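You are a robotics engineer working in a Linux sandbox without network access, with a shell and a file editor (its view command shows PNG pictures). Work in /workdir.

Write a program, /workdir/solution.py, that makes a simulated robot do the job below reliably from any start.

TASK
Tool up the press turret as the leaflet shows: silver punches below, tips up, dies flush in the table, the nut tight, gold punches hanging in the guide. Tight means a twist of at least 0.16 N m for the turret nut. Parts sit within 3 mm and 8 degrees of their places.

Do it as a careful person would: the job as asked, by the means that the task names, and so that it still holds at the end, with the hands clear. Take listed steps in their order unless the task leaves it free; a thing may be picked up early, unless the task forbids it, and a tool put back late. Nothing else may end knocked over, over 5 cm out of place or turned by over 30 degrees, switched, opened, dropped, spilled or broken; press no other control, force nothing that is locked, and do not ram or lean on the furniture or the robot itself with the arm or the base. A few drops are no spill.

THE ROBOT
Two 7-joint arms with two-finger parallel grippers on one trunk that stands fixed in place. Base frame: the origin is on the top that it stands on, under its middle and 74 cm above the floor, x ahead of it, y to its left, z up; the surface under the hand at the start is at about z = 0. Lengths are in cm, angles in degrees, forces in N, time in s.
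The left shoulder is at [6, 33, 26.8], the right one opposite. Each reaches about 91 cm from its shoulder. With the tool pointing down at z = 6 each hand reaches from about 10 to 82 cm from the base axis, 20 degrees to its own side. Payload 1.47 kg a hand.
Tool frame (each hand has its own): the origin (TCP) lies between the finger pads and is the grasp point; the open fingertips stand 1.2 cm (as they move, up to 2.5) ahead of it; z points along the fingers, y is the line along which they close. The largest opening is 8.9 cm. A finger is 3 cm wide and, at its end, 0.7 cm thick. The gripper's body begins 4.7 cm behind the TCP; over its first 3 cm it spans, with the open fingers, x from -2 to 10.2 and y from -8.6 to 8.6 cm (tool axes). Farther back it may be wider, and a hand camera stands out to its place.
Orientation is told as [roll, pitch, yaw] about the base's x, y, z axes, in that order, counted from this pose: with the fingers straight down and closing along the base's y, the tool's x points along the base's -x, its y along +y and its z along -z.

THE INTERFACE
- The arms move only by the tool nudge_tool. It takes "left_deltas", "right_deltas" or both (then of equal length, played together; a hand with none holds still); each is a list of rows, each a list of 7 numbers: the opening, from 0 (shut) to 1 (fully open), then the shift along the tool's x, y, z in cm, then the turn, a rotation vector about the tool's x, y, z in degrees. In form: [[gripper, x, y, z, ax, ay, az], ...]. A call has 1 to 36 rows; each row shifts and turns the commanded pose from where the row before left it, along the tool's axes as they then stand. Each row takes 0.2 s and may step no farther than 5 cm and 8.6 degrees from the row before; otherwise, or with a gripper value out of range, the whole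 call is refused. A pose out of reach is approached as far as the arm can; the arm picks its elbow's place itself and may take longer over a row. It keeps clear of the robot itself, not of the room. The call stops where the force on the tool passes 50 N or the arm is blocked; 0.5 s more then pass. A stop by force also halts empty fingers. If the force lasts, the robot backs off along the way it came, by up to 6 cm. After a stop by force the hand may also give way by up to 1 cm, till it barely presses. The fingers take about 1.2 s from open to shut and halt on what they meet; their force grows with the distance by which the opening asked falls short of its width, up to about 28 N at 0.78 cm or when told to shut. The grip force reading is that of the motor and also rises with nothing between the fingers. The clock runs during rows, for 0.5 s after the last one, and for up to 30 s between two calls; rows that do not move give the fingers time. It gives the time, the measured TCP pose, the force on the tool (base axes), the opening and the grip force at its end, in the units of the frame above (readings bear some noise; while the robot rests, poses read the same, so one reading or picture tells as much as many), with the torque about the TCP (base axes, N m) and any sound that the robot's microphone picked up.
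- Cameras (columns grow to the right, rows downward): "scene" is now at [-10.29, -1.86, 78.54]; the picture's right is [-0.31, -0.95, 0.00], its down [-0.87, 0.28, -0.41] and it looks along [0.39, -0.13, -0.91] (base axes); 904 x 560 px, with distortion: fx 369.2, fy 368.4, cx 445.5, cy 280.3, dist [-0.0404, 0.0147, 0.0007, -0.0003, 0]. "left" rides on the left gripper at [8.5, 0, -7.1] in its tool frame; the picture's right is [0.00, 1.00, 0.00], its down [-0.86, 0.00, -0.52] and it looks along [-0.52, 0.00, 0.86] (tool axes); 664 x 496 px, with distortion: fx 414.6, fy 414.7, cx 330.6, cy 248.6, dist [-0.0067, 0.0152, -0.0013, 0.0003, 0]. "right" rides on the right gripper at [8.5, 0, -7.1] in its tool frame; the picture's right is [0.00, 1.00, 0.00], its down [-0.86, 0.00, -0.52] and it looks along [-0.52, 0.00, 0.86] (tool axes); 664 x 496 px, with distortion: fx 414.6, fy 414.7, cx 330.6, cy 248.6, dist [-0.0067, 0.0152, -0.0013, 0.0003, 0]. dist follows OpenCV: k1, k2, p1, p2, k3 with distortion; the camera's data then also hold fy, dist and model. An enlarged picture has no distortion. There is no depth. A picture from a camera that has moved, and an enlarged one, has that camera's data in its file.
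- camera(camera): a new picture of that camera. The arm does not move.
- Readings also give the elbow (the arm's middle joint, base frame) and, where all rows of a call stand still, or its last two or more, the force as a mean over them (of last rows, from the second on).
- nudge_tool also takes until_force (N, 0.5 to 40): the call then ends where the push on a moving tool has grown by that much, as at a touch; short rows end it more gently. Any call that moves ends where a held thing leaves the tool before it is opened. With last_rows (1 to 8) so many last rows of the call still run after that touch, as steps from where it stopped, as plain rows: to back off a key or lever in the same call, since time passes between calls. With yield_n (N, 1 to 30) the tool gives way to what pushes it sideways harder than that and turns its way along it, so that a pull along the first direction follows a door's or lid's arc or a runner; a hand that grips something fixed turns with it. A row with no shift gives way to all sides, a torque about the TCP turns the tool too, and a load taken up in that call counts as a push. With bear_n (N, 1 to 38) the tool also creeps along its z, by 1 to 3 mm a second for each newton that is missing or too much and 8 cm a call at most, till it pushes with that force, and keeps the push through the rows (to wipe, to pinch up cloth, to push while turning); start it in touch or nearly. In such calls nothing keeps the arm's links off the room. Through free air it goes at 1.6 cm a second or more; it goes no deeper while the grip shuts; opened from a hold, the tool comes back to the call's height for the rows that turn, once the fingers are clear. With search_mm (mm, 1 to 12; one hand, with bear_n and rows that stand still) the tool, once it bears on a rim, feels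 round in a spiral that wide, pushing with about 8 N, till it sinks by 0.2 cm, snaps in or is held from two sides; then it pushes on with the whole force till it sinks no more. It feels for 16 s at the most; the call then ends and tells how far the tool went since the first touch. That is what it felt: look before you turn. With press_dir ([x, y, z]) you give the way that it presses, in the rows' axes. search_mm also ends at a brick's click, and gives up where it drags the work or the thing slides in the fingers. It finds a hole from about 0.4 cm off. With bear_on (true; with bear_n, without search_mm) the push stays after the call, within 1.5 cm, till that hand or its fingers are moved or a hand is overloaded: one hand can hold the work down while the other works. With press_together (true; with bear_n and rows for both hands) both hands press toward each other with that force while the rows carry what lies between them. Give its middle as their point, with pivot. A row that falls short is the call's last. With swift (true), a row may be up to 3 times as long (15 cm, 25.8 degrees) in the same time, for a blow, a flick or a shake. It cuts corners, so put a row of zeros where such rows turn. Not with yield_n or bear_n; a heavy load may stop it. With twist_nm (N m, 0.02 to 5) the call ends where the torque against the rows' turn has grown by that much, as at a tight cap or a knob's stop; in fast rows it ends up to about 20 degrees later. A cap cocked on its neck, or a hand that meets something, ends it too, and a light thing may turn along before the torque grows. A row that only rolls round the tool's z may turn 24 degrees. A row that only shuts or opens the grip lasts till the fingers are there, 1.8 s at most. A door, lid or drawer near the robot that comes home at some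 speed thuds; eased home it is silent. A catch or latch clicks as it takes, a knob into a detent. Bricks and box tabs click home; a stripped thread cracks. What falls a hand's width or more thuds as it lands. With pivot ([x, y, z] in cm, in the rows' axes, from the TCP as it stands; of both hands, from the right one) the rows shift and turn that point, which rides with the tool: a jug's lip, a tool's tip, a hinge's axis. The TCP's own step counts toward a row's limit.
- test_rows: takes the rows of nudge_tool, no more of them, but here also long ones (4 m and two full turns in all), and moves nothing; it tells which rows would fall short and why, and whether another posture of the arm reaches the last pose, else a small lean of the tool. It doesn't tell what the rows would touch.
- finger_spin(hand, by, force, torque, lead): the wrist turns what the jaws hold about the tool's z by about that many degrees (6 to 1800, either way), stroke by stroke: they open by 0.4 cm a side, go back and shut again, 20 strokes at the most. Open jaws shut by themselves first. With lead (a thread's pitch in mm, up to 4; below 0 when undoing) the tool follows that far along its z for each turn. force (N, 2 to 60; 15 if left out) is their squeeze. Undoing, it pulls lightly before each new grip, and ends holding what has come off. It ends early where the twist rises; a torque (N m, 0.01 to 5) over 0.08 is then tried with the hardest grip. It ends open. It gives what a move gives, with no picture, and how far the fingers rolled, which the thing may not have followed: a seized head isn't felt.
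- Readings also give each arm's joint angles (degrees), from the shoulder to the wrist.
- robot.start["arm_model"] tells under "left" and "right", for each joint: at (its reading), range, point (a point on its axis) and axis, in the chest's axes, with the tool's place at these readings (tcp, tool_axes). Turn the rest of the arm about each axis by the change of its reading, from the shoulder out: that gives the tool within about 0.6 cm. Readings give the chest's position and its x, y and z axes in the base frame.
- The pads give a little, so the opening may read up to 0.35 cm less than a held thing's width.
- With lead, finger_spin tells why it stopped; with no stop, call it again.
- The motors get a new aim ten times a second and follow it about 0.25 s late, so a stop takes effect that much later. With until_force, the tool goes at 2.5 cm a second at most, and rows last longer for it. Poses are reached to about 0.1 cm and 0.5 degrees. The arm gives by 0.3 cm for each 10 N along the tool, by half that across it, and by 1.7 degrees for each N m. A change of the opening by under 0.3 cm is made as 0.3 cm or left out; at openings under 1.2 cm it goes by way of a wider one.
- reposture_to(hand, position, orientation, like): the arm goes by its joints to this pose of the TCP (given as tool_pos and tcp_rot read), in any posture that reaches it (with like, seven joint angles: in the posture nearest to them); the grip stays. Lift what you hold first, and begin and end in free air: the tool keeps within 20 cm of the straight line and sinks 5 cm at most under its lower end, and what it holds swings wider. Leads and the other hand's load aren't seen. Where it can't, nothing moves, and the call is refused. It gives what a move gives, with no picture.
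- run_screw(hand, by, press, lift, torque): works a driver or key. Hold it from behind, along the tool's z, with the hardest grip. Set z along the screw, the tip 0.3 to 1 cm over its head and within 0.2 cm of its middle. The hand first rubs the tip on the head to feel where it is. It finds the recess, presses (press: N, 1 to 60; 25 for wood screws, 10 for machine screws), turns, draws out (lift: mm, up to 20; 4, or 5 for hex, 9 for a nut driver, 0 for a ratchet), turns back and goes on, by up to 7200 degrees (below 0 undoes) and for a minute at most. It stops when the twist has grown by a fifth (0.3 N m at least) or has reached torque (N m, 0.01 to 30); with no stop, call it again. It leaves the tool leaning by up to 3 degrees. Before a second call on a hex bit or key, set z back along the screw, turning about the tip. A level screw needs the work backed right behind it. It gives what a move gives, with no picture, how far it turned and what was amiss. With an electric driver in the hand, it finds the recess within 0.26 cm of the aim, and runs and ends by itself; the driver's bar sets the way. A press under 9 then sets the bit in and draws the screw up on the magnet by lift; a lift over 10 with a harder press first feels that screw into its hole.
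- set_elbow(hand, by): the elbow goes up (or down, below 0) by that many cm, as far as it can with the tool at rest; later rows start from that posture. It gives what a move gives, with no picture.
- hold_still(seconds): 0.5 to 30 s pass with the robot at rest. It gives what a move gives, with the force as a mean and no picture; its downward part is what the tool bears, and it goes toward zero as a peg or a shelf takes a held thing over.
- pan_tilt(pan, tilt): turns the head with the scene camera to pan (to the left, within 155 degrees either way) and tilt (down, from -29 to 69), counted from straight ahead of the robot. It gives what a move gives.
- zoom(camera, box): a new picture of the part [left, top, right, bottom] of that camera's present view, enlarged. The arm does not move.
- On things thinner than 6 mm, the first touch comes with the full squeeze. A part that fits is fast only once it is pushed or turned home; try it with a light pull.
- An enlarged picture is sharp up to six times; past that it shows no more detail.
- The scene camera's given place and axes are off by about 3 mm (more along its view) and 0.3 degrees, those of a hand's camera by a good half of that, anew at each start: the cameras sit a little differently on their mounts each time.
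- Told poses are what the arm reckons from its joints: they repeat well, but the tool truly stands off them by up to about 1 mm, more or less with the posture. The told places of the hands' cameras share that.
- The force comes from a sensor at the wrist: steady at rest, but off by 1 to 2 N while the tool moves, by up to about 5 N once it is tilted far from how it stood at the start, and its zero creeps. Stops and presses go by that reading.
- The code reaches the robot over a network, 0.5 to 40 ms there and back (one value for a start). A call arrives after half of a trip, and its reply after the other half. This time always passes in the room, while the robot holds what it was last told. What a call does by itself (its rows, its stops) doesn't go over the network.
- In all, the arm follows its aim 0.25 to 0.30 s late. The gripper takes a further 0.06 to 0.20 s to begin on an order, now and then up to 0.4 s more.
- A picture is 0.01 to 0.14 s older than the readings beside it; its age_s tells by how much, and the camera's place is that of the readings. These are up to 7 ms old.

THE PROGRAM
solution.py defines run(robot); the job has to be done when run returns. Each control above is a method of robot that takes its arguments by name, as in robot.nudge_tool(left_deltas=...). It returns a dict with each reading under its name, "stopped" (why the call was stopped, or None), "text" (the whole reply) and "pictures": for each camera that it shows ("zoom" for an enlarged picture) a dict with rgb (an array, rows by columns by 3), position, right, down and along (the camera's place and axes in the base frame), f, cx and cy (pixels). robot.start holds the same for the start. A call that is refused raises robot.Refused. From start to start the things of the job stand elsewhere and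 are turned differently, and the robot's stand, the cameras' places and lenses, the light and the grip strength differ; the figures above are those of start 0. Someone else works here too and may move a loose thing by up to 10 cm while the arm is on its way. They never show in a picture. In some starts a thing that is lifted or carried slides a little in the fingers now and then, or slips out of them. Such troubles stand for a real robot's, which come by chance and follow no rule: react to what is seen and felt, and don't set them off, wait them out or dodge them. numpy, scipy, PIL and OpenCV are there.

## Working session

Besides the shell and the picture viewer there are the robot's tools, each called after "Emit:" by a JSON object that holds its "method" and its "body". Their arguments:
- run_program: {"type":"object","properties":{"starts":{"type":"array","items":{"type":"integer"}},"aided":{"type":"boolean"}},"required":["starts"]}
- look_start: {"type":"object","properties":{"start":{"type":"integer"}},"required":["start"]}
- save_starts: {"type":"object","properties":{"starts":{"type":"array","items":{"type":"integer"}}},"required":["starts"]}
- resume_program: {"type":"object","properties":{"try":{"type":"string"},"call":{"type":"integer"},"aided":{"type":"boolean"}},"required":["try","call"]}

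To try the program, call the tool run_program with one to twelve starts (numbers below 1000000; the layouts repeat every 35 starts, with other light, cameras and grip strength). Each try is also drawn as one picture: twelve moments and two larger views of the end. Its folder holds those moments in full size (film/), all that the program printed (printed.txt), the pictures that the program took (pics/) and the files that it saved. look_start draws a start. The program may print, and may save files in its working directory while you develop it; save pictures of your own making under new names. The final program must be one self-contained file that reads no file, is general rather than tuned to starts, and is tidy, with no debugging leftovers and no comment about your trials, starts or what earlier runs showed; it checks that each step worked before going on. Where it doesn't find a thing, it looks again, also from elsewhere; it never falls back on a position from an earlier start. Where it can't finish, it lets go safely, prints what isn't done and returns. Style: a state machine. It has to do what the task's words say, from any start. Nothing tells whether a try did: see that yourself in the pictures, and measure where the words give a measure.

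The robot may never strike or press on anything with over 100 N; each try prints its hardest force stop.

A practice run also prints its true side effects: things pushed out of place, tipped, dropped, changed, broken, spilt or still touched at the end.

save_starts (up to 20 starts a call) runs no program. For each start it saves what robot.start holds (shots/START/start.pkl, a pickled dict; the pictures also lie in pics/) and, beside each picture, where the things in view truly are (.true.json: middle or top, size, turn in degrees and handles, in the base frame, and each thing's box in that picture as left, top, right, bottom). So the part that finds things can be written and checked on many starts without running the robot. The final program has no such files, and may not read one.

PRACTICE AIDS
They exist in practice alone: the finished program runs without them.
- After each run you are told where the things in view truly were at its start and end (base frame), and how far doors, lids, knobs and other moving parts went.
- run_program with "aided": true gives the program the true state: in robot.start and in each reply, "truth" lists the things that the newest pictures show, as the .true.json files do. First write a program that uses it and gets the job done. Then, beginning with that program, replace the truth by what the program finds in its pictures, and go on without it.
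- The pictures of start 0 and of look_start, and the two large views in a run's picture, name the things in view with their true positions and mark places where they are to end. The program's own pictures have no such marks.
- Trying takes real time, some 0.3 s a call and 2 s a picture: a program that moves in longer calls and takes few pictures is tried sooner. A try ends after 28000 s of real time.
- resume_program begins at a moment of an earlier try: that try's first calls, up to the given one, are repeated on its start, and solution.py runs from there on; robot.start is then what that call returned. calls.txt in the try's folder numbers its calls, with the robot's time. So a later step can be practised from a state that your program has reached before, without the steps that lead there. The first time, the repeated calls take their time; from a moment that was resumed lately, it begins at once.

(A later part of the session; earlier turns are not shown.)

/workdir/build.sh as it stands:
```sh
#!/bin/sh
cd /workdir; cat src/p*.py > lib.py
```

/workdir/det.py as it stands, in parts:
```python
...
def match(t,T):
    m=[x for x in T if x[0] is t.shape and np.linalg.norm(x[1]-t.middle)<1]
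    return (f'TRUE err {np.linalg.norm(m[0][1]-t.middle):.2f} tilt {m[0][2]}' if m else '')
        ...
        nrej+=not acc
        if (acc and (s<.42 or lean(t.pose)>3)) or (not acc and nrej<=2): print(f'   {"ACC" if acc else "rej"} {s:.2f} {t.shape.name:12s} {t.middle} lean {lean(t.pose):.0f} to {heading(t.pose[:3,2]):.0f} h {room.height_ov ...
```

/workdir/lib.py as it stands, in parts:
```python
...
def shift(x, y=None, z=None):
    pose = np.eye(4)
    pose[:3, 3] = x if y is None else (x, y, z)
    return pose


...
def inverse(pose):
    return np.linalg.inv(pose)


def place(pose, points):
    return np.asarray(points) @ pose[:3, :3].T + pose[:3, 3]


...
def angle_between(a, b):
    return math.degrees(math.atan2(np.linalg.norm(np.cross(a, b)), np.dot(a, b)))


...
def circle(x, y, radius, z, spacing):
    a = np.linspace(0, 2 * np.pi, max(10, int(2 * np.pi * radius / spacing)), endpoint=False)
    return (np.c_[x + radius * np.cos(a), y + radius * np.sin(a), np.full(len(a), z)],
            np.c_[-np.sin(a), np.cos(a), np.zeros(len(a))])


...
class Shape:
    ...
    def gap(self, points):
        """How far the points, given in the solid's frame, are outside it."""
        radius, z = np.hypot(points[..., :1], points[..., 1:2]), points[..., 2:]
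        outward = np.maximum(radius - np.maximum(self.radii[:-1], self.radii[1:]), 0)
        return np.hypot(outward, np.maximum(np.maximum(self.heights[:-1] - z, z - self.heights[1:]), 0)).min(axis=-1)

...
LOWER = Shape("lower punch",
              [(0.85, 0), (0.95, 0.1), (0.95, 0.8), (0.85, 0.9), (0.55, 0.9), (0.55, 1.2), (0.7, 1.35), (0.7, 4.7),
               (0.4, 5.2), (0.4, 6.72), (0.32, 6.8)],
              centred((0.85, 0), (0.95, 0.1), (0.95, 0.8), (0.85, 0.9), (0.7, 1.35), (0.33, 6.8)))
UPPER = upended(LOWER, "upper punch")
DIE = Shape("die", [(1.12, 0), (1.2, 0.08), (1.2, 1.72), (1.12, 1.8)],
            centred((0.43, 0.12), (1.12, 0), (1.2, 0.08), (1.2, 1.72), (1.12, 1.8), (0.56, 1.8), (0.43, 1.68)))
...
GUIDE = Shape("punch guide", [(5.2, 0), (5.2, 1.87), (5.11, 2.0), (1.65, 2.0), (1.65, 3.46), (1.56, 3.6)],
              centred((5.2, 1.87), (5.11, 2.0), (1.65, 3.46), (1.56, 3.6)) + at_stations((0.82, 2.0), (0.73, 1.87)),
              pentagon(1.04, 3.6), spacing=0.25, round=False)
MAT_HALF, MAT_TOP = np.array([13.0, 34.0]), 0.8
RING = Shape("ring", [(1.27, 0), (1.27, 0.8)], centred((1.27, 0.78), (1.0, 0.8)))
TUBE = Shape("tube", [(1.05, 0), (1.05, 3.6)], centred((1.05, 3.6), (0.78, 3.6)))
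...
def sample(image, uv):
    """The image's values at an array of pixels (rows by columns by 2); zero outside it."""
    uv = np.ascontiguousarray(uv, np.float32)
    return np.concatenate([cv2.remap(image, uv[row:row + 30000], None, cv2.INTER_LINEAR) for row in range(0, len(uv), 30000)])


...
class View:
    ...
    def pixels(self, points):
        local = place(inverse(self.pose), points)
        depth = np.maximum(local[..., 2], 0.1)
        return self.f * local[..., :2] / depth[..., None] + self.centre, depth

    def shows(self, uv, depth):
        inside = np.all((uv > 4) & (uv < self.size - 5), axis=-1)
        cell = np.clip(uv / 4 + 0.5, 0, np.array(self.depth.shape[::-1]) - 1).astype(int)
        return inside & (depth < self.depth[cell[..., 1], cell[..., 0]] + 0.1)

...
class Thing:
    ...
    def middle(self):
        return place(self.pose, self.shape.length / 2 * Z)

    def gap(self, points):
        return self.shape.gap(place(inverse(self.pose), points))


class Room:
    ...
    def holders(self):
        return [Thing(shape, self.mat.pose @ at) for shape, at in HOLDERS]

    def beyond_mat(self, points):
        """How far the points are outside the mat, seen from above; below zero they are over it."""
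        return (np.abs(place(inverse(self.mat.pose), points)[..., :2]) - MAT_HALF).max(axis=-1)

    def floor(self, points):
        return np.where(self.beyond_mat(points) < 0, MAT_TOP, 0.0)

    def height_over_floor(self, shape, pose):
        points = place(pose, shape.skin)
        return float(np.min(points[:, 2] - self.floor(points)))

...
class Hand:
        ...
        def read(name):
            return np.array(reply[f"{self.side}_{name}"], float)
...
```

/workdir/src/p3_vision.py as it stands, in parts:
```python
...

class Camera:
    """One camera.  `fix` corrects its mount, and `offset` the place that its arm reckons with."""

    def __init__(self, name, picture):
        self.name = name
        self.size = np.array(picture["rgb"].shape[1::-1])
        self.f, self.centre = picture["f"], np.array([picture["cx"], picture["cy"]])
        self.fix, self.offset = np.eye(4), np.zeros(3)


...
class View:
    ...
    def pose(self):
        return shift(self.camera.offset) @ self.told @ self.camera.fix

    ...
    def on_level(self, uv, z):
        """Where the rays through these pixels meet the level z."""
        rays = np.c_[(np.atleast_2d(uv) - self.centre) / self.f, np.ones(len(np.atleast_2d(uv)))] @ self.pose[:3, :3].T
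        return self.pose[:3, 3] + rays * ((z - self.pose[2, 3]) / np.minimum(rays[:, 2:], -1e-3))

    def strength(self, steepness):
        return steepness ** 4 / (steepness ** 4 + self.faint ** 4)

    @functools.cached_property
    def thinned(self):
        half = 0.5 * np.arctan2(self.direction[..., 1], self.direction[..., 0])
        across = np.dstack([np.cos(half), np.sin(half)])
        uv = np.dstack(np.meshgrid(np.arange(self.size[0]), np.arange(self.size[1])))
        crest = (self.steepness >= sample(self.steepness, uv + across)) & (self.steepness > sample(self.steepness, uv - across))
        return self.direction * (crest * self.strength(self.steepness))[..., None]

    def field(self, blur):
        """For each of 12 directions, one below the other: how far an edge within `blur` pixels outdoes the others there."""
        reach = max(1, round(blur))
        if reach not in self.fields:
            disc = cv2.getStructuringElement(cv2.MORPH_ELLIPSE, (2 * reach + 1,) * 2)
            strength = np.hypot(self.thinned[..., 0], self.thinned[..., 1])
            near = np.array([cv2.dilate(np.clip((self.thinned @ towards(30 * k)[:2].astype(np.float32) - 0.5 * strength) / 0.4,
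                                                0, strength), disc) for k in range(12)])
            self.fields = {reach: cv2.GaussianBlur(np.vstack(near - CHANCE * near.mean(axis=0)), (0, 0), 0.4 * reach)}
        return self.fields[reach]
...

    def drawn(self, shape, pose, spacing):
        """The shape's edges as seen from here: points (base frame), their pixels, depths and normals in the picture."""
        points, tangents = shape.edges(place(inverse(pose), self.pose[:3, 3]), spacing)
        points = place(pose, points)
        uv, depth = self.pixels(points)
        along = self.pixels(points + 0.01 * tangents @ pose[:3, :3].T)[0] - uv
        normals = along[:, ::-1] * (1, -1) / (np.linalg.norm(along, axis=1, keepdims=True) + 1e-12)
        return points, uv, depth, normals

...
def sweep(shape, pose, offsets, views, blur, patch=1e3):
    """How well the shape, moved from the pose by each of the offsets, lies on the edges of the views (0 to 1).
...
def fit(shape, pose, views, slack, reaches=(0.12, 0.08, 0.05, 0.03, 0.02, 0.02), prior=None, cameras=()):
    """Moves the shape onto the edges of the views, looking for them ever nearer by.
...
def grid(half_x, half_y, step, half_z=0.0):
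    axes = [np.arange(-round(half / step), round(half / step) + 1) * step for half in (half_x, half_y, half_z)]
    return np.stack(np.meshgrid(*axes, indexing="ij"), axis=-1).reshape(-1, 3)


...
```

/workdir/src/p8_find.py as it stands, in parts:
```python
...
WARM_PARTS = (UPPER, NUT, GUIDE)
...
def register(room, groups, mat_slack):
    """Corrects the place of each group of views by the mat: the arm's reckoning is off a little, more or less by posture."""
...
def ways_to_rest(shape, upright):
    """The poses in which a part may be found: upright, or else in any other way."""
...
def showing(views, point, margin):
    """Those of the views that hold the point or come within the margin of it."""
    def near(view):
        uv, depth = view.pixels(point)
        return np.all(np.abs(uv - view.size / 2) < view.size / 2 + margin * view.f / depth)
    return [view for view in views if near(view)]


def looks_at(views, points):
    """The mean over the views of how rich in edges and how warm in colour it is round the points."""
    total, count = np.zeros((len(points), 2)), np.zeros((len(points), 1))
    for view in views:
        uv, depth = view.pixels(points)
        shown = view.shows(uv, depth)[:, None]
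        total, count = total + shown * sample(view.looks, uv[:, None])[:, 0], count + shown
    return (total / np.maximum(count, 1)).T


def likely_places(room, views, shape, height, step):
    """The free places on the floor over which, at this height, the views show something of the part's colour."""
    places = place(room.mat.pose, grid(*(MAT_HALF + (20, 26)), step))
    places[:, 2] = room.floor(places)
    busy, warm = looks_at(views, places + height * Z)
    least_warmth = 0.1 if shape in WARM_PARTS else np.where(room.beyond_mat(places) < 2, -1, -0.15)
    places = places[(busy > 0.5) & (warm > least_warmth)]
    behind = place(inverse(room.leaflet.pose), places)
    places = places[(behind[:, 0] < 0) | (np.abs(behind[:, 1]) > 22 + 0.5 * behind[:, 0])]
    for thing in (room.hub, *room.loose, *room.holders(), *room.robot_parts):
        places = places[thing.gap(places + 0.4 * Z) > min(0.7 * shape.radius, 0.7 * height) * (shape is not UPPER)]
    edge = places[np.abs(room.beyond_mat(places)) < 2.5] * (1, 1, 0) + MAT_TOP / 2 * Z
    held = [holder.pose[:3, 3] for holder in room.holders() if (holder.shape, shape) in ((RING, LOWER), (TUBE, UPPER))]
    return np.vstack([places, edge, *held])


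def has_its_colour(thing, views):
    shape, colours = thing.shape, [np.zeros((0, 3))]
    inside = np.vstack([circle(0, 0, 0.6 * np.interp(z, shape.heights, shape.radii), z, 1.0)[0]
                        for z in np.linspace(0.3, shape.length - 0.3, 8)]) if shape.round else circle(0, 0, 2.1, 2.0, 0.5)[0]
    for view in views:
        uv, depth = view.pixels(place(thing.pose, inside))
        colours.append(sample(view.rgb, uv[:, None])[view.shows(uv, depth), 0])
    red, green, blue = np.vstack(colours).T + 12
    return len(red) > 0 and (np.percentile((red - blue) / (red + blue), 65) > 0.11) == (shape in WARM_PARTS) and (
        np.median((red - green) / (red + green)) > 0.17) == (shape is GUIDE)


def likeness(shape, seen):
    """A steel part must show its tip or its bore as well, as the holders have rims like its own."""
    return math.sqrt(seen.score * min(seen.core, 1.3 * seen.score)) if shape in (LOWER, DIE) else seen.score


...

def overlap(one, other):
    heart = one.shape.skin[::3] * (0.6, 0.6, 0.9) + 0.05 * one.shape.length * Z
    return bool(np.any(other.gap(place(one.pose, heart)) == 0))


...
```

View /workdir/tmp/a.png

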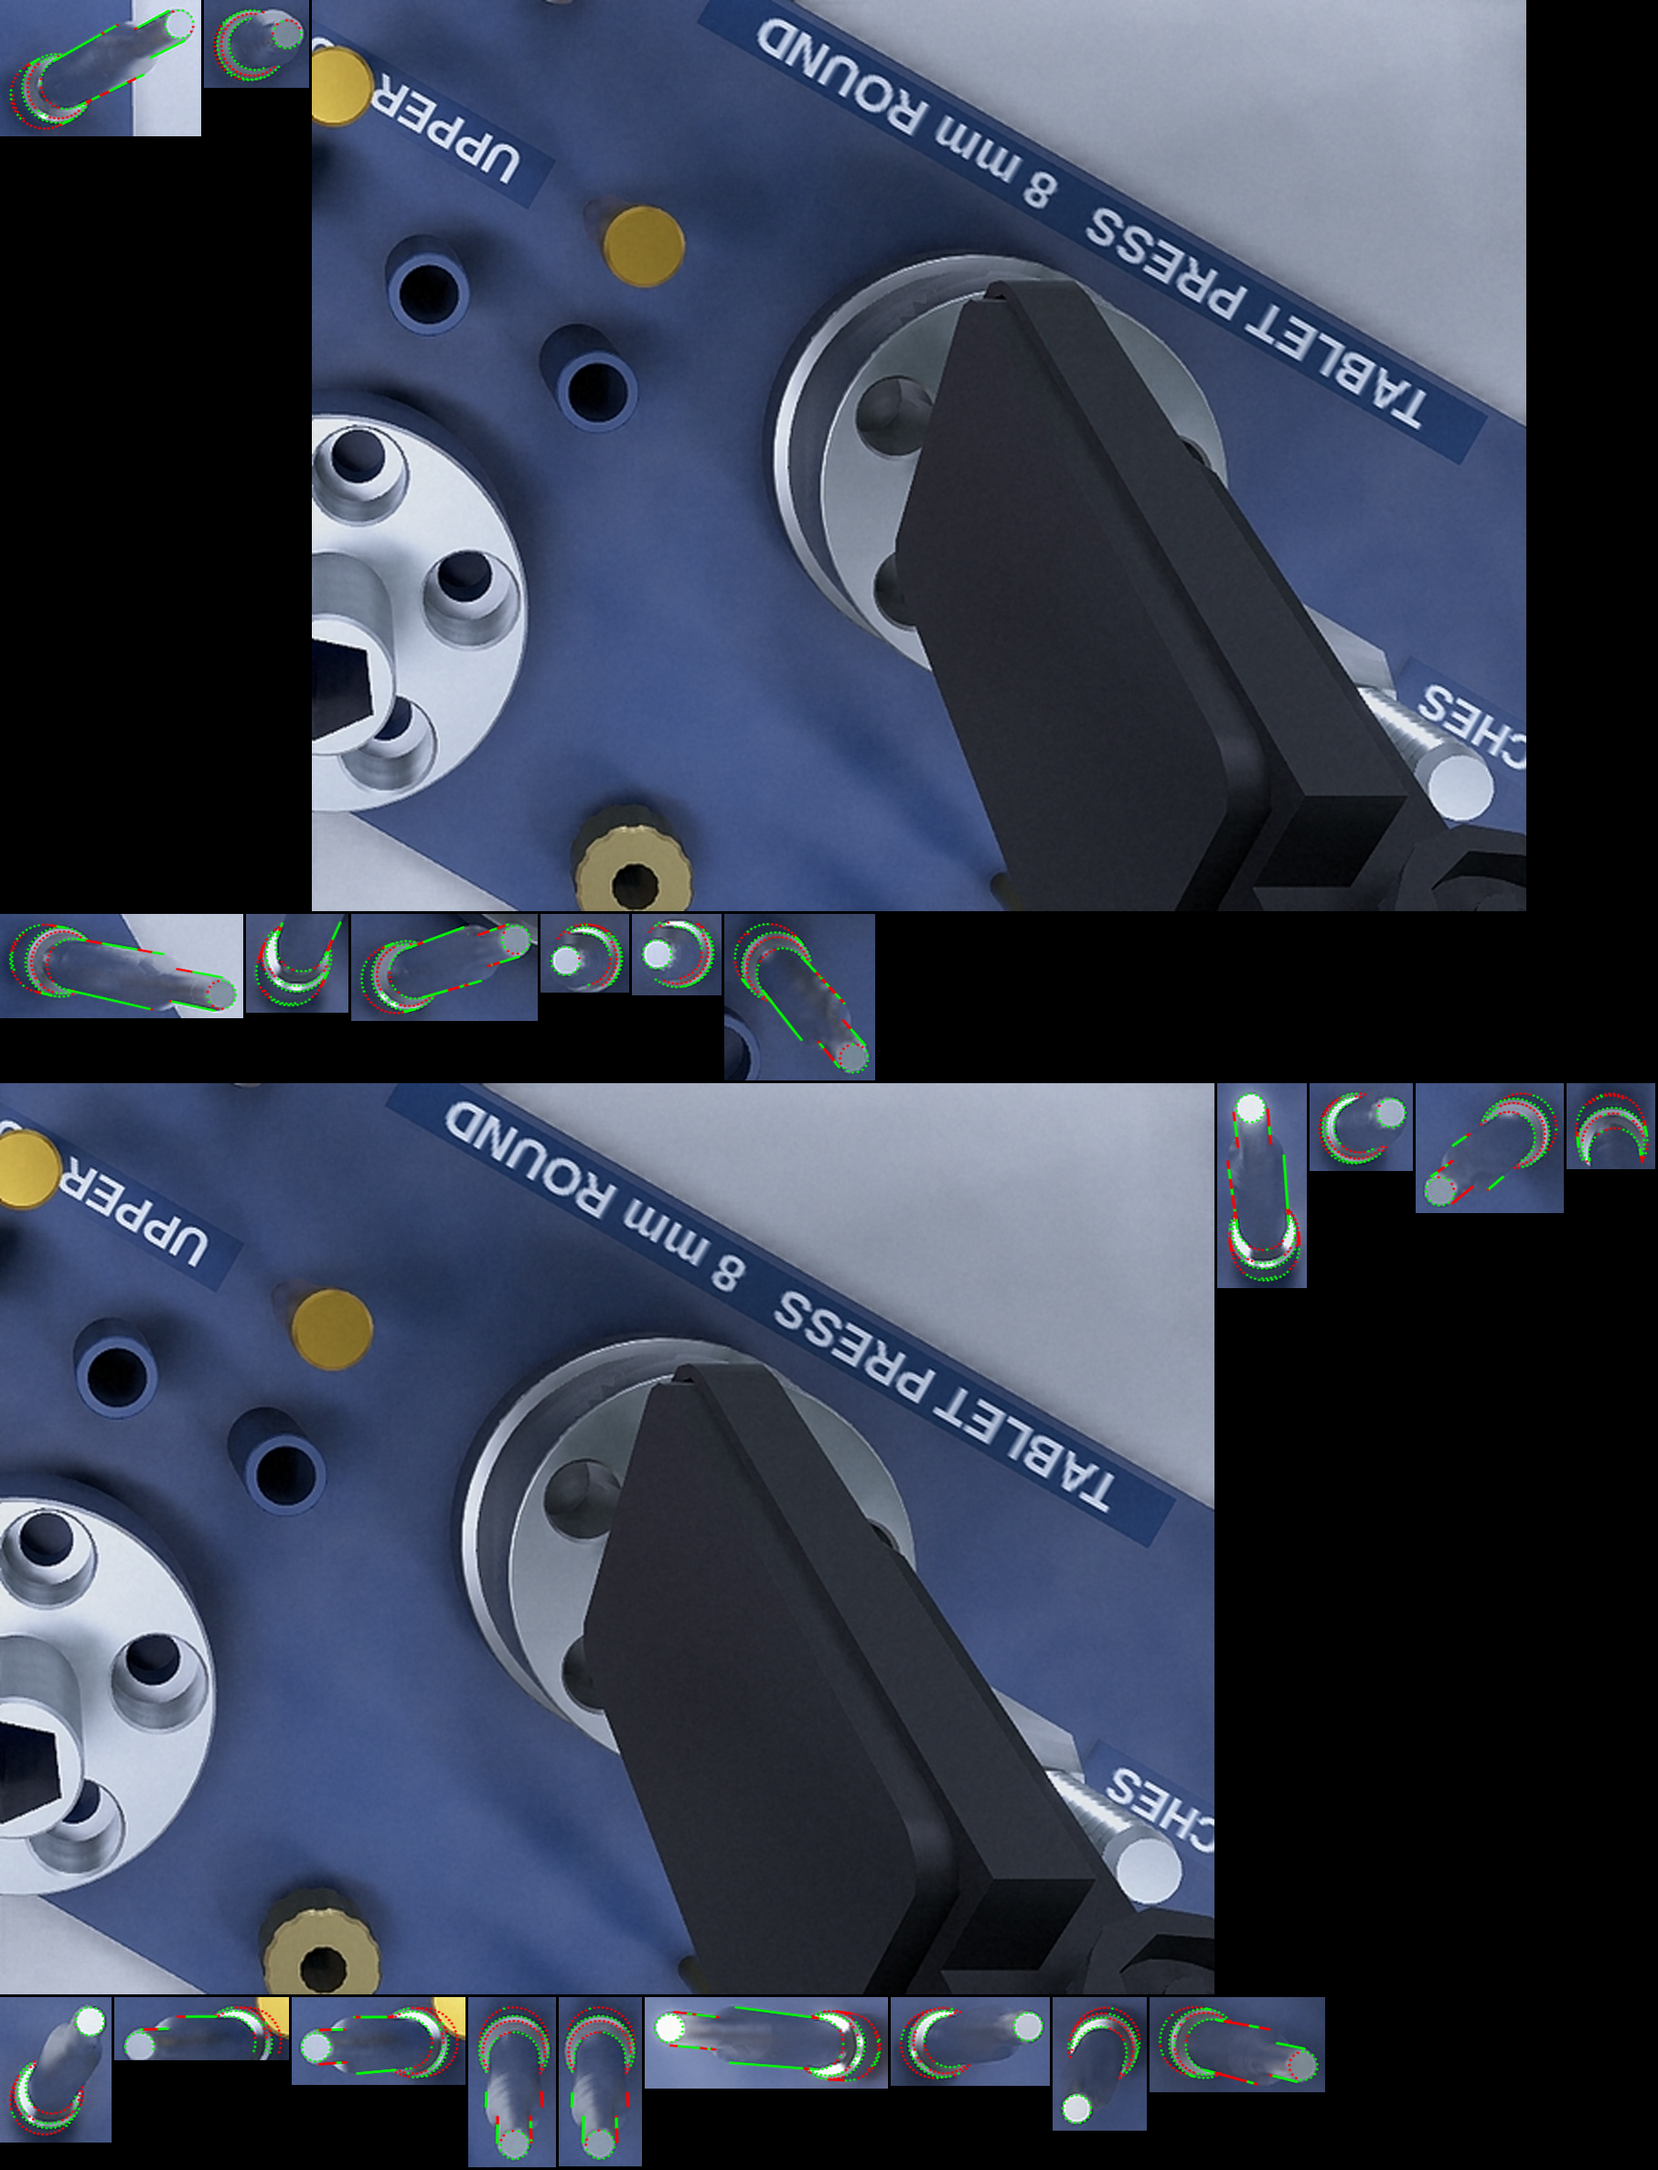

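```bash
cd /workdir
python3 - <<'E'
s=open('/workdir/src/p8_find.py').read()
old=s[s.index("def has_its_colour"):s.index("def likeness")]
new='''def has_its_colour(thing, views):
    shape, colours = thing.shape, [np.zeros((0, 3))]
    inside = np.vstack([circle(0, 0, 0.6 * np.interp(z, shape.heights, shape.radii), z, 1.0)[0]
                        for z in np.linspace(0.3, shape.length - 0.3, 8)]) if shape.round else circle(0, 0, 2.1, 2.0, 0.5)[0]
    for view in views:
        uv, depth = view.pixels(place(thing.pose, inside))
        colours.append(sample(view.rgb, uv[:, None])[view.shows(uv, depth), 0])
    red, green, blue = np.vstack(colours).T + 12
    if not len(red):
        return False
    warmth, redness = (red - blue) / (red + blue), (red - green) / (red + green)
    thing.colour = np.percentile(warmth, (10, 25, 50, 65))
    return (np.percentile(warmth, 65) > 0.11) == (shape in WARM_PARTS) and (np.median(redness) > 0.17) == (shape is GUIDE)


'''
s=s.replace(old,new); open('/workdir/src/p8_find.py','w').write(s)
s=open('/workdir/det.py').read()
s=s.replace("{match(t,T)}')","{match(t,T)} {t.colour}')").replace("s<.42 or","s<.47 or")
open('/workdir/det.py','w').write(s)
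E
./build.sh && (python3 det.py runs/016_start{0,4,5,11,12,13} > tmp/d1.txt &  python3 det.py runs/016_start{14,15,22,24,28} > tmp/d2.txt; wait); cat tmp/d1.txt tmp/d2.txt
```

```text
runs/016_start0 True 33.0s truth unmatched []
   ACC 0.59 die          [43.83 14.58  1.35] lean 25 to 1 h 0.06 TRUE err 0.21 tilt 25 [-0.17 -0.15 -0.1  -0.1 ]
   ACC 0.53 nut          [ 44.95 -12.85   1.48] lean 89 to -8 h -0.09 TRUE err 0.16 tilt 90 [0.09 0.15 0.18 0.21]
   ACC 0.50 upper punch  [ 23.82 -48.91   1.15] lean 93 to -93 h 0.00  [0.2  0.36 0.43 0.45]
   rej 0.44 die          [ 43.62 -13.17   1.35] lean 95 to 179 h -0.28  [-0.09 -0.04 -0.03 -0.02]
   rej 0.37 die          [ 17.94 -19.81   1.97] lean 83 to 180 h -0.12  [-0.38 -0.32 -0.12 -0.06]
runs/016_start4 True 36.8s truth unmatched [('lower punch', array([47.5, 17.5,  0.8]), 94)]
   ACC 0.53 lower punch  [ 47.09 -73.04   3.62] lean 178 to -171 h 0.21  [-0.1  -0.1  -0.09 -0.08]
   ACC 0.46 lower punch  [23.43 10.02  4.31] lean 0 to -98 h 0.11 TRUE err 0.12 tilt 0 [-0.23 -0.22 -0.2  -0.17]
   rej 0.42 lower punch  [47.58 17.5   0.79] lean 96 to -1 h -0.03 TRUE err 0.08 tilt 94 [-0.11 -0.1  -0.09 -0.09]
   rej 0.34 lower punch  [ 25.09 -33.73   1.18] lean 95 to 90 h -0.44  [-0.4  -0.27 -0.13 -0.07]
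runs/016_start5 True 29.1s truth unmatched [('die', array([ 45.2, -10.5,   1.2]), 90)]
   ACC 0.60 die          [43.72 20.01  1.45] lean 27 to 4 h 0.08 TRUE err 0.26 tilt 26 [-0.11 -0.07 -0.06 -0.06]
   ACC 0.57 die          [43.82 -0.9   1.37] lean 26 to -1 h 0.07 TRUE err 0.14 tilt 26 [-0.15 -0.12 -0.05 -0.04]
   ACC 0.40 die          [ 24.95 -32.61   2.15] lean 90 to 179 h 0.15  [-0.34 -0.24 -0.19 -0.14]
   rej 0.36 die          [ 18.05 -17.87   1.93] lean 95 to -0 h -0.13  [-0.39 -0.32 -0.26 -0.15]
   rej 0.35 die          [ 18.07 -16.09   1.95] lean 94 to 0 h -0.11  [-0.36 -0.33 -0.23 -0.11]
runs/016_start11 True 36.2s truth unmatched []
   ACC 0.45 lower punch  [32.1   3.79  4.31] lean 0 to 43 h 0.11 TRUE err 0.11 tilt 0 [-0.18 -0.17 -0.15 -0.12]
   ACC 0.33 lower punch  [27.31 24.51  0.96] lean 92 to 89 h 0.08 TRUE err 0.35 tilt 94 [-0.06 -0.05 -0.04 -0.04]
   rej 0.32 lower punch  [27.28 24.32  0.88] lean 89 to -89 h -0.24 TRUE err 0.34 tilt 94 [-0.06 -0.05 -0.04 -0.04]
   rej 0.32 lower punch  [ 27.38 -37.46   4.26] lean 176 to -124 h 0.05  [-0.29 -0.25 -0.23 -0.22]
runs/016_start12 True 30.9s truth unmatched [('die', array([45.1,  5.3,  1.2]), 90)]
   ACC 0.37 die          [ 18.09 -17.99   1.89] lean 94 to -1 h -0.17  [-0.44 -0.41 -0.35 -0.25]
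   rej 0.36 die          [ 18.09 -20.11   2.02] lean 95 to -0 h -0.04  [-0.44 -0.38 -0.27 -0.13]
   rej 0.35 lower punch  [ 46.77 -73.06   3.67] lean 1 to 9 h 0.25  [-0.13 -0.09 -0.07 -0.06]
runs/016_start13 True 30.8s truth unmatched [('die', array([45.4, 35.6,  1.2]), 90), ('die', array([45.4, 43.5,  1.2]), 90)]
   ACC 0.55 upper punch  [ 24.97 -20.41   0.82] lean 87 to -109 h -0.01 TRUE err 0.13 tilt 86 [0.23 0.34 0.44 0.46]
   ACC 0.46 upper punch  [28.81 -8.54  4.27] lean 1 to -68 h 0.07 TRUE err 0.08 tilt 0 [-0.33 -0.01  0.07  0.2 ]
   ACC 0.41 die          [25.07 41.32  1.65] lean 90 to 179 h -0.35  [-0.45 -0.42 -0.29 -0.17]
   ACC 0.39 die          [18.17 23.65  1.69] lean 95 to 0 h -0.38  [-0.45 -0.43 -0.34 -0.21]
   rej 0.38 die          [45.19 43.08  1.47] lean 95 to -96 h 0.20 TRUE err 0.54 tilt 90 [-0.16 -0.15 -0.14 -0.13]
   rej 0.37 die          [18.23 19.62  1.97] lean 86 to -179 h -0.09  [-0.42 -0.4  -0.25 -0.14]
runs/016_start14 True 45.6s truth unmatched []
   ACC 0.56 die          [44.   -6.45  1.36] lean 25 to 0 h 0.07 TRUE err 0.08 tilt 25 [-0.25 -0.2  -0.14 -0.12]
   rej 0.46 die          [45.91 17.92  1.13] lean 90 to 88 h -0.07  [-0.1  -0.1  -0.09 -0.08]
   ACC 0.46 lower punch  [46.63 18.05  0.8 ] lean 94 to -1 h 0.00 TRUE err 0.06 tilt 94 [-0.1  -0.1  -0.09 -0.09]
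   rej 0.41 lower punch  [30.12 16.09  3.98] lean 176 to -142 h -0.23  [-0.3  -0.29 -0.27 -0.26]
runs/016_start15 True 30.4s truth unmatched []
   ACC 0.54 upper punch  [ 27.58 -50.51   0.81] lean 88 to -90 h -0.03  [0.23 0.39 0.44 0.46]
   ACC 0.45 die          [45.08 -3.38  1.21] lean 90 to -2 h 0.00 TRUE err 0.24 tilt 90 [-0.13 -0.12 -0.11 -0.1 ]
   rej 0.37 die          [ 18.01 -20.17   2.16] lean 84 to -180 h 0.08  [-0.43 -0.4  -0.25 -0.11]
   rej 0.37 die          [24.82  2.59  1.99] lean 89 to 180 h -0.02  [-0.4  -0.35 -0.25 -0.12]
runs/016_start22 True 28.2s truth unmatched [('die', array([45.1, 20.8,  1.2]), 90)]
   ACC 0.39 die          [24.9   5.49  1.83] lean 89 to -178 h -0.18  [-0.41 -0.3  -0.22 -0.17]
   rej 0.37 die          [ 18.05 -17.83   1.94] lean 96 to -1 h -0.14  [-0.43 -0.39 -0.31 -0.2 ]
   rej 0.36 die          [ 18.03 -19.63   1.89] lean 97 to -0 h -0.20  [-0.4  -0.35 -0.15 -0.09]
runs/016_start24 True 47.4s truth unmatched []
   ACC 0.65 punch guide  [ 34.75 -48.04   2.55] lean 8 to -91 h 0.06 TRUE err 0.08 tilt 8 [0.33 0.33 0.36 0.37]
   ACC 0.61 die          [43.83 18.64  1.43] lean 26 to -3 h 0.13 TRUE err 0.22 tilt 26 [-0.22 -0.17 -0.15 -0.14]
   ACC 0.44 lower punch  [47.49  4.85  0.77] lean 94 to -7 h -0.03 TRUE err 0.13 tilt 94 [-0.09 -0.09 -0.08 -0.07]
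   rej 0.38 die          [24.88 12.26  2.09] lean 90 to 180 h 0.08  [-0.47 -0.36 -0.31 -0.29]
   rej 0.38 die          [24.88 10.06  2.01] lean 89 to 180 h -0.00  [-0.41 -0.35 -0.29 -0.12]
runs/016_start28 True 46.3s truth unmatched [('lower punch', array([46.3, 32.5,  1.5]), 79)]
   ACC 0.40 die          [45.08 19.08  1.19] lean 89 to 177 h -0.02 TRUE err 0.13 tilt 90 [-0.11 -0.1  -0.09 -0.08]
   ACC 0.34 lower punch  [18.08 10.98  1.35] lean 94 to 91 h -0.24  [-0.37 -0.29 -0.15 -0.1 ]
   rej 0.33 die          [18.11 24.91  2.04] lean 83 to -179 h -0.05  [-0.37 -0.31 -0.14 -0.07]
   rej 0.31 die          [18.14 26.79  2.2 ] lean 83 to -179 h 0.11  [-0.37 -0.33 -0.2  -0.1 ]
```

```bash
cd /workdir && python3 - <<'E'
s=open('src/p3_vision.py').read()
old=s[s.index('    @functools.cached_property\n    def looks'):s.index('    def drawn(')]
new='''    @functools.cached_property
    def looks(self):
        """For each pixel of a picture of the floor: how rich in edges its surroundings are, and their warmest and coldest hue."""
        scale = self.f / self.pose[2, 3]
        plain = np.hypot(self.thinned[..., 0], self.thinned[..., 1]) * np.clip(self.steepness / self.faint / 2 - 1, 0, 1)
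        hue = warmth(cv2.GaussianBlur(self.rgb, (0, 0), 0.08 * scale))
        return np.dstack([cv2.GaussianBlur(plain, (0, 0), scale) * scale, cv2.dilate(hue, np.ones((int(scale),) * 2)),
                          cv2.erode(hue, np.ones((int(0.55 * scale),) * 2))]).astype(np.float32)

'''
s=s.replace(old,new)
s=s.replace('class Camera:','''def warmth(colours, against=2):
    """How far red outweighs blue, or the other given channel."""
    red, other = (colours[..., channel].astype(np.float32) + 12 for channel in (0, against))
    return (red - other) / (red + other)


class Camera:''')
open('src/p3_vision.py','w').write(s)
s=open('src/p8_find.py').read()
old=s[s.index("def looks_at"):s.index("def overlap")]
new='''def looks_at(views, points):
    """The median of what the views that show the points tell of their looks."""
    looks = np.full((len(views), len(points), 3), np.inf, np.float32)
    for view, told in zip(views, looks):
        uv, depth = view.pixels(points)
        shown = view.shows(uv, depth)
        told[shown] = sample(view.looks, uv[:, None])[shown, 0]
    counts = np.isfinite(looks[..., 0]).sum(axis=0)
    return np.where(counts > 0, np.sort(looks, axis=0)[counts // 2, np.arange(len(points))].T, -1)


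def likely_places(room, views, shape, height, step, upright):
    """The free places on the floor over which, at this height, the views show something of the part's colour."""
    places = place(room.mat.pose, grid(*(MAT_HALF + (20, 22)), step))
    places[:, 2] = room.floor(places)
    busy, warmest, coldest = looks_at(views, places + height * Z)
    on_mat = room.beyond_mat(places) < 2
    not_blue = np.median(coldest[on_mat & (busy >= 0)]) + 0.1
    coloured = warmest > 0.1 if shape in WARM_PARTS else np.where(on_mat & upright, True, coldest > not_blue)
    places = places[(busy > 0.35) & coloured]
    behind = place(inverse(room.leaflet.pose), places)
    places = places[(behind[:, 0] < 0) | (np.abs(behind[:, 1]) > 22 + 0.5 * behind[:, 0])]
    for thing in (room.hub, *room.loose, *room.holders(), *room.robot_parts):
        places = places[thing.gap(places + 0.4 * Z) > min(0.7 * shape.radius, 0.35 * height) * (shape is not UPPER)]
    edge = places[np.abs(room.beyond_mat(places)) < 2.5] * (1, 1, 0) + MAT_TOP / 2 * Z
    held = [holder.pose[:3, 3] for holder in room.holders() if (holder.shape, shape) in ((RING, LOWER), (TUBE, UPPER))]
    return np.vstack([places, edge, *(held if upright else ())])


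def has_its_colour(thing, views):
    shape, colours = thing.shape, [np.zeros((0, 3))]
    inside = np.vstack([circle(0, 0, 0.6 * np.interp(z, shape.heights, shape.radii), z, 1.0)[0]
                        for z in np.linspace(0.3, shape.length - 0.3, 8)]) if shape.round else circle(0, 0, 2.1, 2.0, 0.5)[0]
    for view in views:
        uv, depth = view.pixels(place(thing.pose, inside))
        colours.append(sample(view.rgb, uv[:, None])[view.shows(uv, depth), 0])
    colours = np.vstack(colours)
    return len(colours) > 0 and (np.percentile(warmth(colours), 75) > 0.12) == (shape in WARM_PARTS) and (
        np.median(warmth(colours, against=1)) > 0.17) == (shape is GUIDE)


def likeness(shape, seen):
    """A steel part must show its tip or its bore as well, as the holders have rims like its own."""
    return math.sqrt(seen.score * min(seen.core, 1.3 * seen.score)) if shape in (LOWER, DIE) else seen.score


def sightings(room, views, shape, count, upright):
    """The likeliest poses of parts of this shape, each with its likeness."""
    step, found = 0.3 if shape.round else 0.45, []
    for top, poses in itertools.groupby(ways_to_rest(shape, upright), lambda pose: round(2 * Thing(shape, pose).middle[2], 1)):
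        places, poses = likely_places(room, views, shape, 0.9 * top if shape.round else 2.5, step, upright), list(poses)
        if not len(places):
            continue
        scores = np.array([sweep(shape, pose, places, views, 0.5 * step, 8 if upright else 16) for pose in poses])
        for _ in range(count + (1 if not shape.round else 6 if upright else 10)):
            which, where = np.unravel_index(scores.argmax(), scores.shape)
            alike = np.array([angle_between(pose[:3, 2], poses[which][:3, 2]) < 40 for pose in poses])
            scores[alike[:, None] & (np.linalg.norm(places[:, :2] - places[where, :2], axis=1) < 1.2)] = -1
            tilting = 1 if upright and shape.round else 8
            seen = fit(shape, shift(places[where]) @ poses[which], showing(views, places[where] + top / 2 * Z, 4),
                       (0.3, 0.3, 0.3, tilting, tilting, 6), reaches=(0.2, 0.15, 0.1, 0.07, 0.05, 0.05))
            thing = Thing(shape, seen.pose, 0.2)
            if -0.35 < room.height_over_floor(shape, seen.pose) < 0.9 and has_its_colour(thing, views):
                found.append((likeness(shape, seen), thing))
    return found


'''
s=s.replace(old,new); open('src/p8_find.py','w').write(s)
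s=open('det.py').read().replace(" {t.colour}",""); open('det.py','w').write(s)
E
./build.sh && (python3 det.py runs/016_start{0,4,5,11,12,13} > tmp/d1.txt &  python3 det.py runs/016_start{14,15,22,24,28} > tmp/d2.txt; wait); cat tmp/d1.txt tmp/d2.txt
```

```text
runs/016_start0 True 45.8s truth unmatched []
   ACC 0.59 die          [43.83 14.58  1.36] lean 25 to 1 h 0.06 TRUE err 0.22 tilt 25
   ACC 0.51 nut          [ 44.96 -12.85   1.49] lean 88 to -8 h -0.09 TRUE err 0.15 tilt 90
   ACC 0.49 upper punch  [ 23.8  -48.91   1.09] lean 92 to -92 h -0.04 
   rej 0.44 die          [ 43.59 -14.22   1.65] lean 95 to 180 h -0.25 
   rej 0.43 die          [ 43.61 -12.77   1.57] lean 95 to 179 h -0.15 
runs/016_start4 True 47.5s truth unmatched []
   ACC 0.46 lower punch  [23.43 10.02  4.3 ] lean 0 to -101 h 0.09 TRUE err 0.10 tilt 0
   ACC 0.37 lower punch  [47.61 17.52  0.69] lean 96 to -0 h -0.15 TRUE err 0.16 tilt 94
   rej 0.35 lower punch  [46.28 17.88  3.3 ] lean 179 to -90 h -0.11 
   rej 0.31 lower punch  [44.68 17.63  3.42] lean 2 to 118 h -0.01 
runs/016_start5 True 37.3s truth unmatched []
   ACC 0.60 die          [43.72 20.01  1.45] lean 27 to 4 h 0.08 TRUE err 0.26 tilt 26
   ACC 0.57 die          [43.82 -0.9   1.37] lean 26 to -1 h 0.07 TRUE err 0.14 tilt 26
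   ACC 0.32 die          [ 45.13 -10.33   1.16] lean 91 to 179 h -0.05 TRUE err 0.18 tilt 90
   rej 0.31 die          [ 43.72 -38.16   1.58] lean 96 to -180 h -0.15 
   rej 0.25 die          [ 43.77 -40.85   1.18] lean 96 to 180 h -0.09 
runs/016_start11 True 49.1s truth unmatched []
   ACC 0.46 lower punch  [34.3  -7.17  4.19] lean 1 to -65 h -0.03 TRUE err 0.04 tilt 0
   ACC 0.46 lower punch  [26.96 24.54  0.77] lean 93 to 93 h -0.04 TRUE err 0.07 tilt 94
   ACC 0.45 lower punch  [32.1   3.79  4.32] lean 0 to 55 h 0.11 TRUE err 0.12 tilt 0
   rej 0.34 lower punch  [27.33 26.    0.76] lean 88 to -91 h -0.31 
   rej 0.33 lower punch  [27.27 24.56  0.84] lean 89 to -89 h -0.15 TRUE err 0.28 tilt 94
runs/016_start12 True 34.4s truth unmatched []
   ACC 0.50 die          [45.05  5.25  1.22] lean 91 to -2 h 0.01 TRUE err 0.07 tilt 90
   rej 0.30 die          [ 43.76 -39.74   1.17] lean 96 to -180 h -0.11 
   rej 0.25 die          [ 16.36 -15.7    1.67] lean 90 to 2 h -0.33 
runs/016_start13 True 46.8s truth unmatched []
   ACC 0.55 upper punch  [ 24.97 -20.41   0.82] lean 87 to -109 h -0.01 TRUE err 0.13 tilt 86
   ACC 0.50 die          [45.41 43.38  1.22] lean 90 to -3 h 0.02 TRUE err 0.12 tilt 90
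   ACC 0.49 die          [45.4  35.51  1.29] lean 90 to -3 h 0.09 TRUE err 0.13 tilt 90
   ACC 0.45 upper punch  [28.81 -8.54  4.27] lean 1 to -71 h 0.07 TRUE err 0.08 tilt 0
   rej 0.36 die          [ 43.86 -10.94   1.16] lean 95 to -180 h -0.11 
   rej 0.36 die          [43.82 33.08  1.86] lean 95 to 180 h -0.14 
runs/016_start14 False 57.3s truth unmatched [('lower punch', array([46.6, 18.1,  0.8]), 94)]
   ACC 0.57 die          [44.   -6.45  1.38] lean 26 to 1 h 0.08 TRUE err 0.09 tilt 25
   rej 0.47 die          [45.92 17.92  1.09] lean 90 to 88 h -0.12 
   rej 0.43 die          [45.93 17.93  1.03] lean 90 to -92 h -0.17 
runs/016_start15 True 43.8s truth unmatched []
   ACC 0.54 upper punch  [ 27.58 -50.51   0.81] lean 88 to -90 h -0.03 
   ACC 0.45 die          [45.08 -3.38  1.21] lean 90 to -2 h 0.00 TRUE err 0.24 tilt 90
   rej 0.31 die          [ 43.63 -39.95   1.12] lean 95 to 180 h -0.15 
   rej 0.30 die          [ 43.63 -41.44   1.17] lean 95 to -180 h -0.10 
runs/016_start22 True 58.6s truth unmatched []
   ACC 0.50 die          [44.96 20.86  1.28] lean 90 to -161 h 0.08 TRUE err 0.17 tilt 90
   ACC 0.43 lower punch  [18.96 16.54  4.05] lean 1 to 82 h -0.16 TRUE err 0.25 tilt 0
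   rej 0.40 die          [ 49.49 -17.09   1.46] lean 81 to -8 h 0.15 
   rej 0.31 lower punch  [ 49.43 -16.35   0.78] lean 95 to -98 h -0.04 
runs/016_start24 True 61.8s truth unmatched []
   ACC 0.65 punch guide  [ 34.75 -48.04   2.55] lean 8 to -91 h 0.06 TRUE err 0.08 tilt 8
   ACC 0.61 die          [43.83 18.65  1.43] lean 26 to -3 h 0.13 TRUE err 0.22 tilt 26
   ACC 0.45 lower punch  [47.49  4.85  0.77] lean 94 to -7 h -0.02 TRUE err 0.12 tilt 94
   rej 0.36 die          [ 43.75 -11.46   1.06] lean 95 to 180 h -0.21 
   rej 0.32 die          [ 43.71 -39.14   1.76] lean 96 to 180 h -0.24 
runs/016_start28 False 60.4s truth unmatched [('lower punch', array([46.3, 32.5,  1.5]), 79)]
   ACC 0.40 die          [45.08 19.07  1.19] lean 89 to 177 h -0.03 TRUE err 0.13 tilt 90
   rej 0.36 die          [49.44  0.15  1.43] lean 97 to -180 h 0.14 
   rej 0.34 die          [49.51 23.9   1.37] lean 96 to 178 h 0.10 
```

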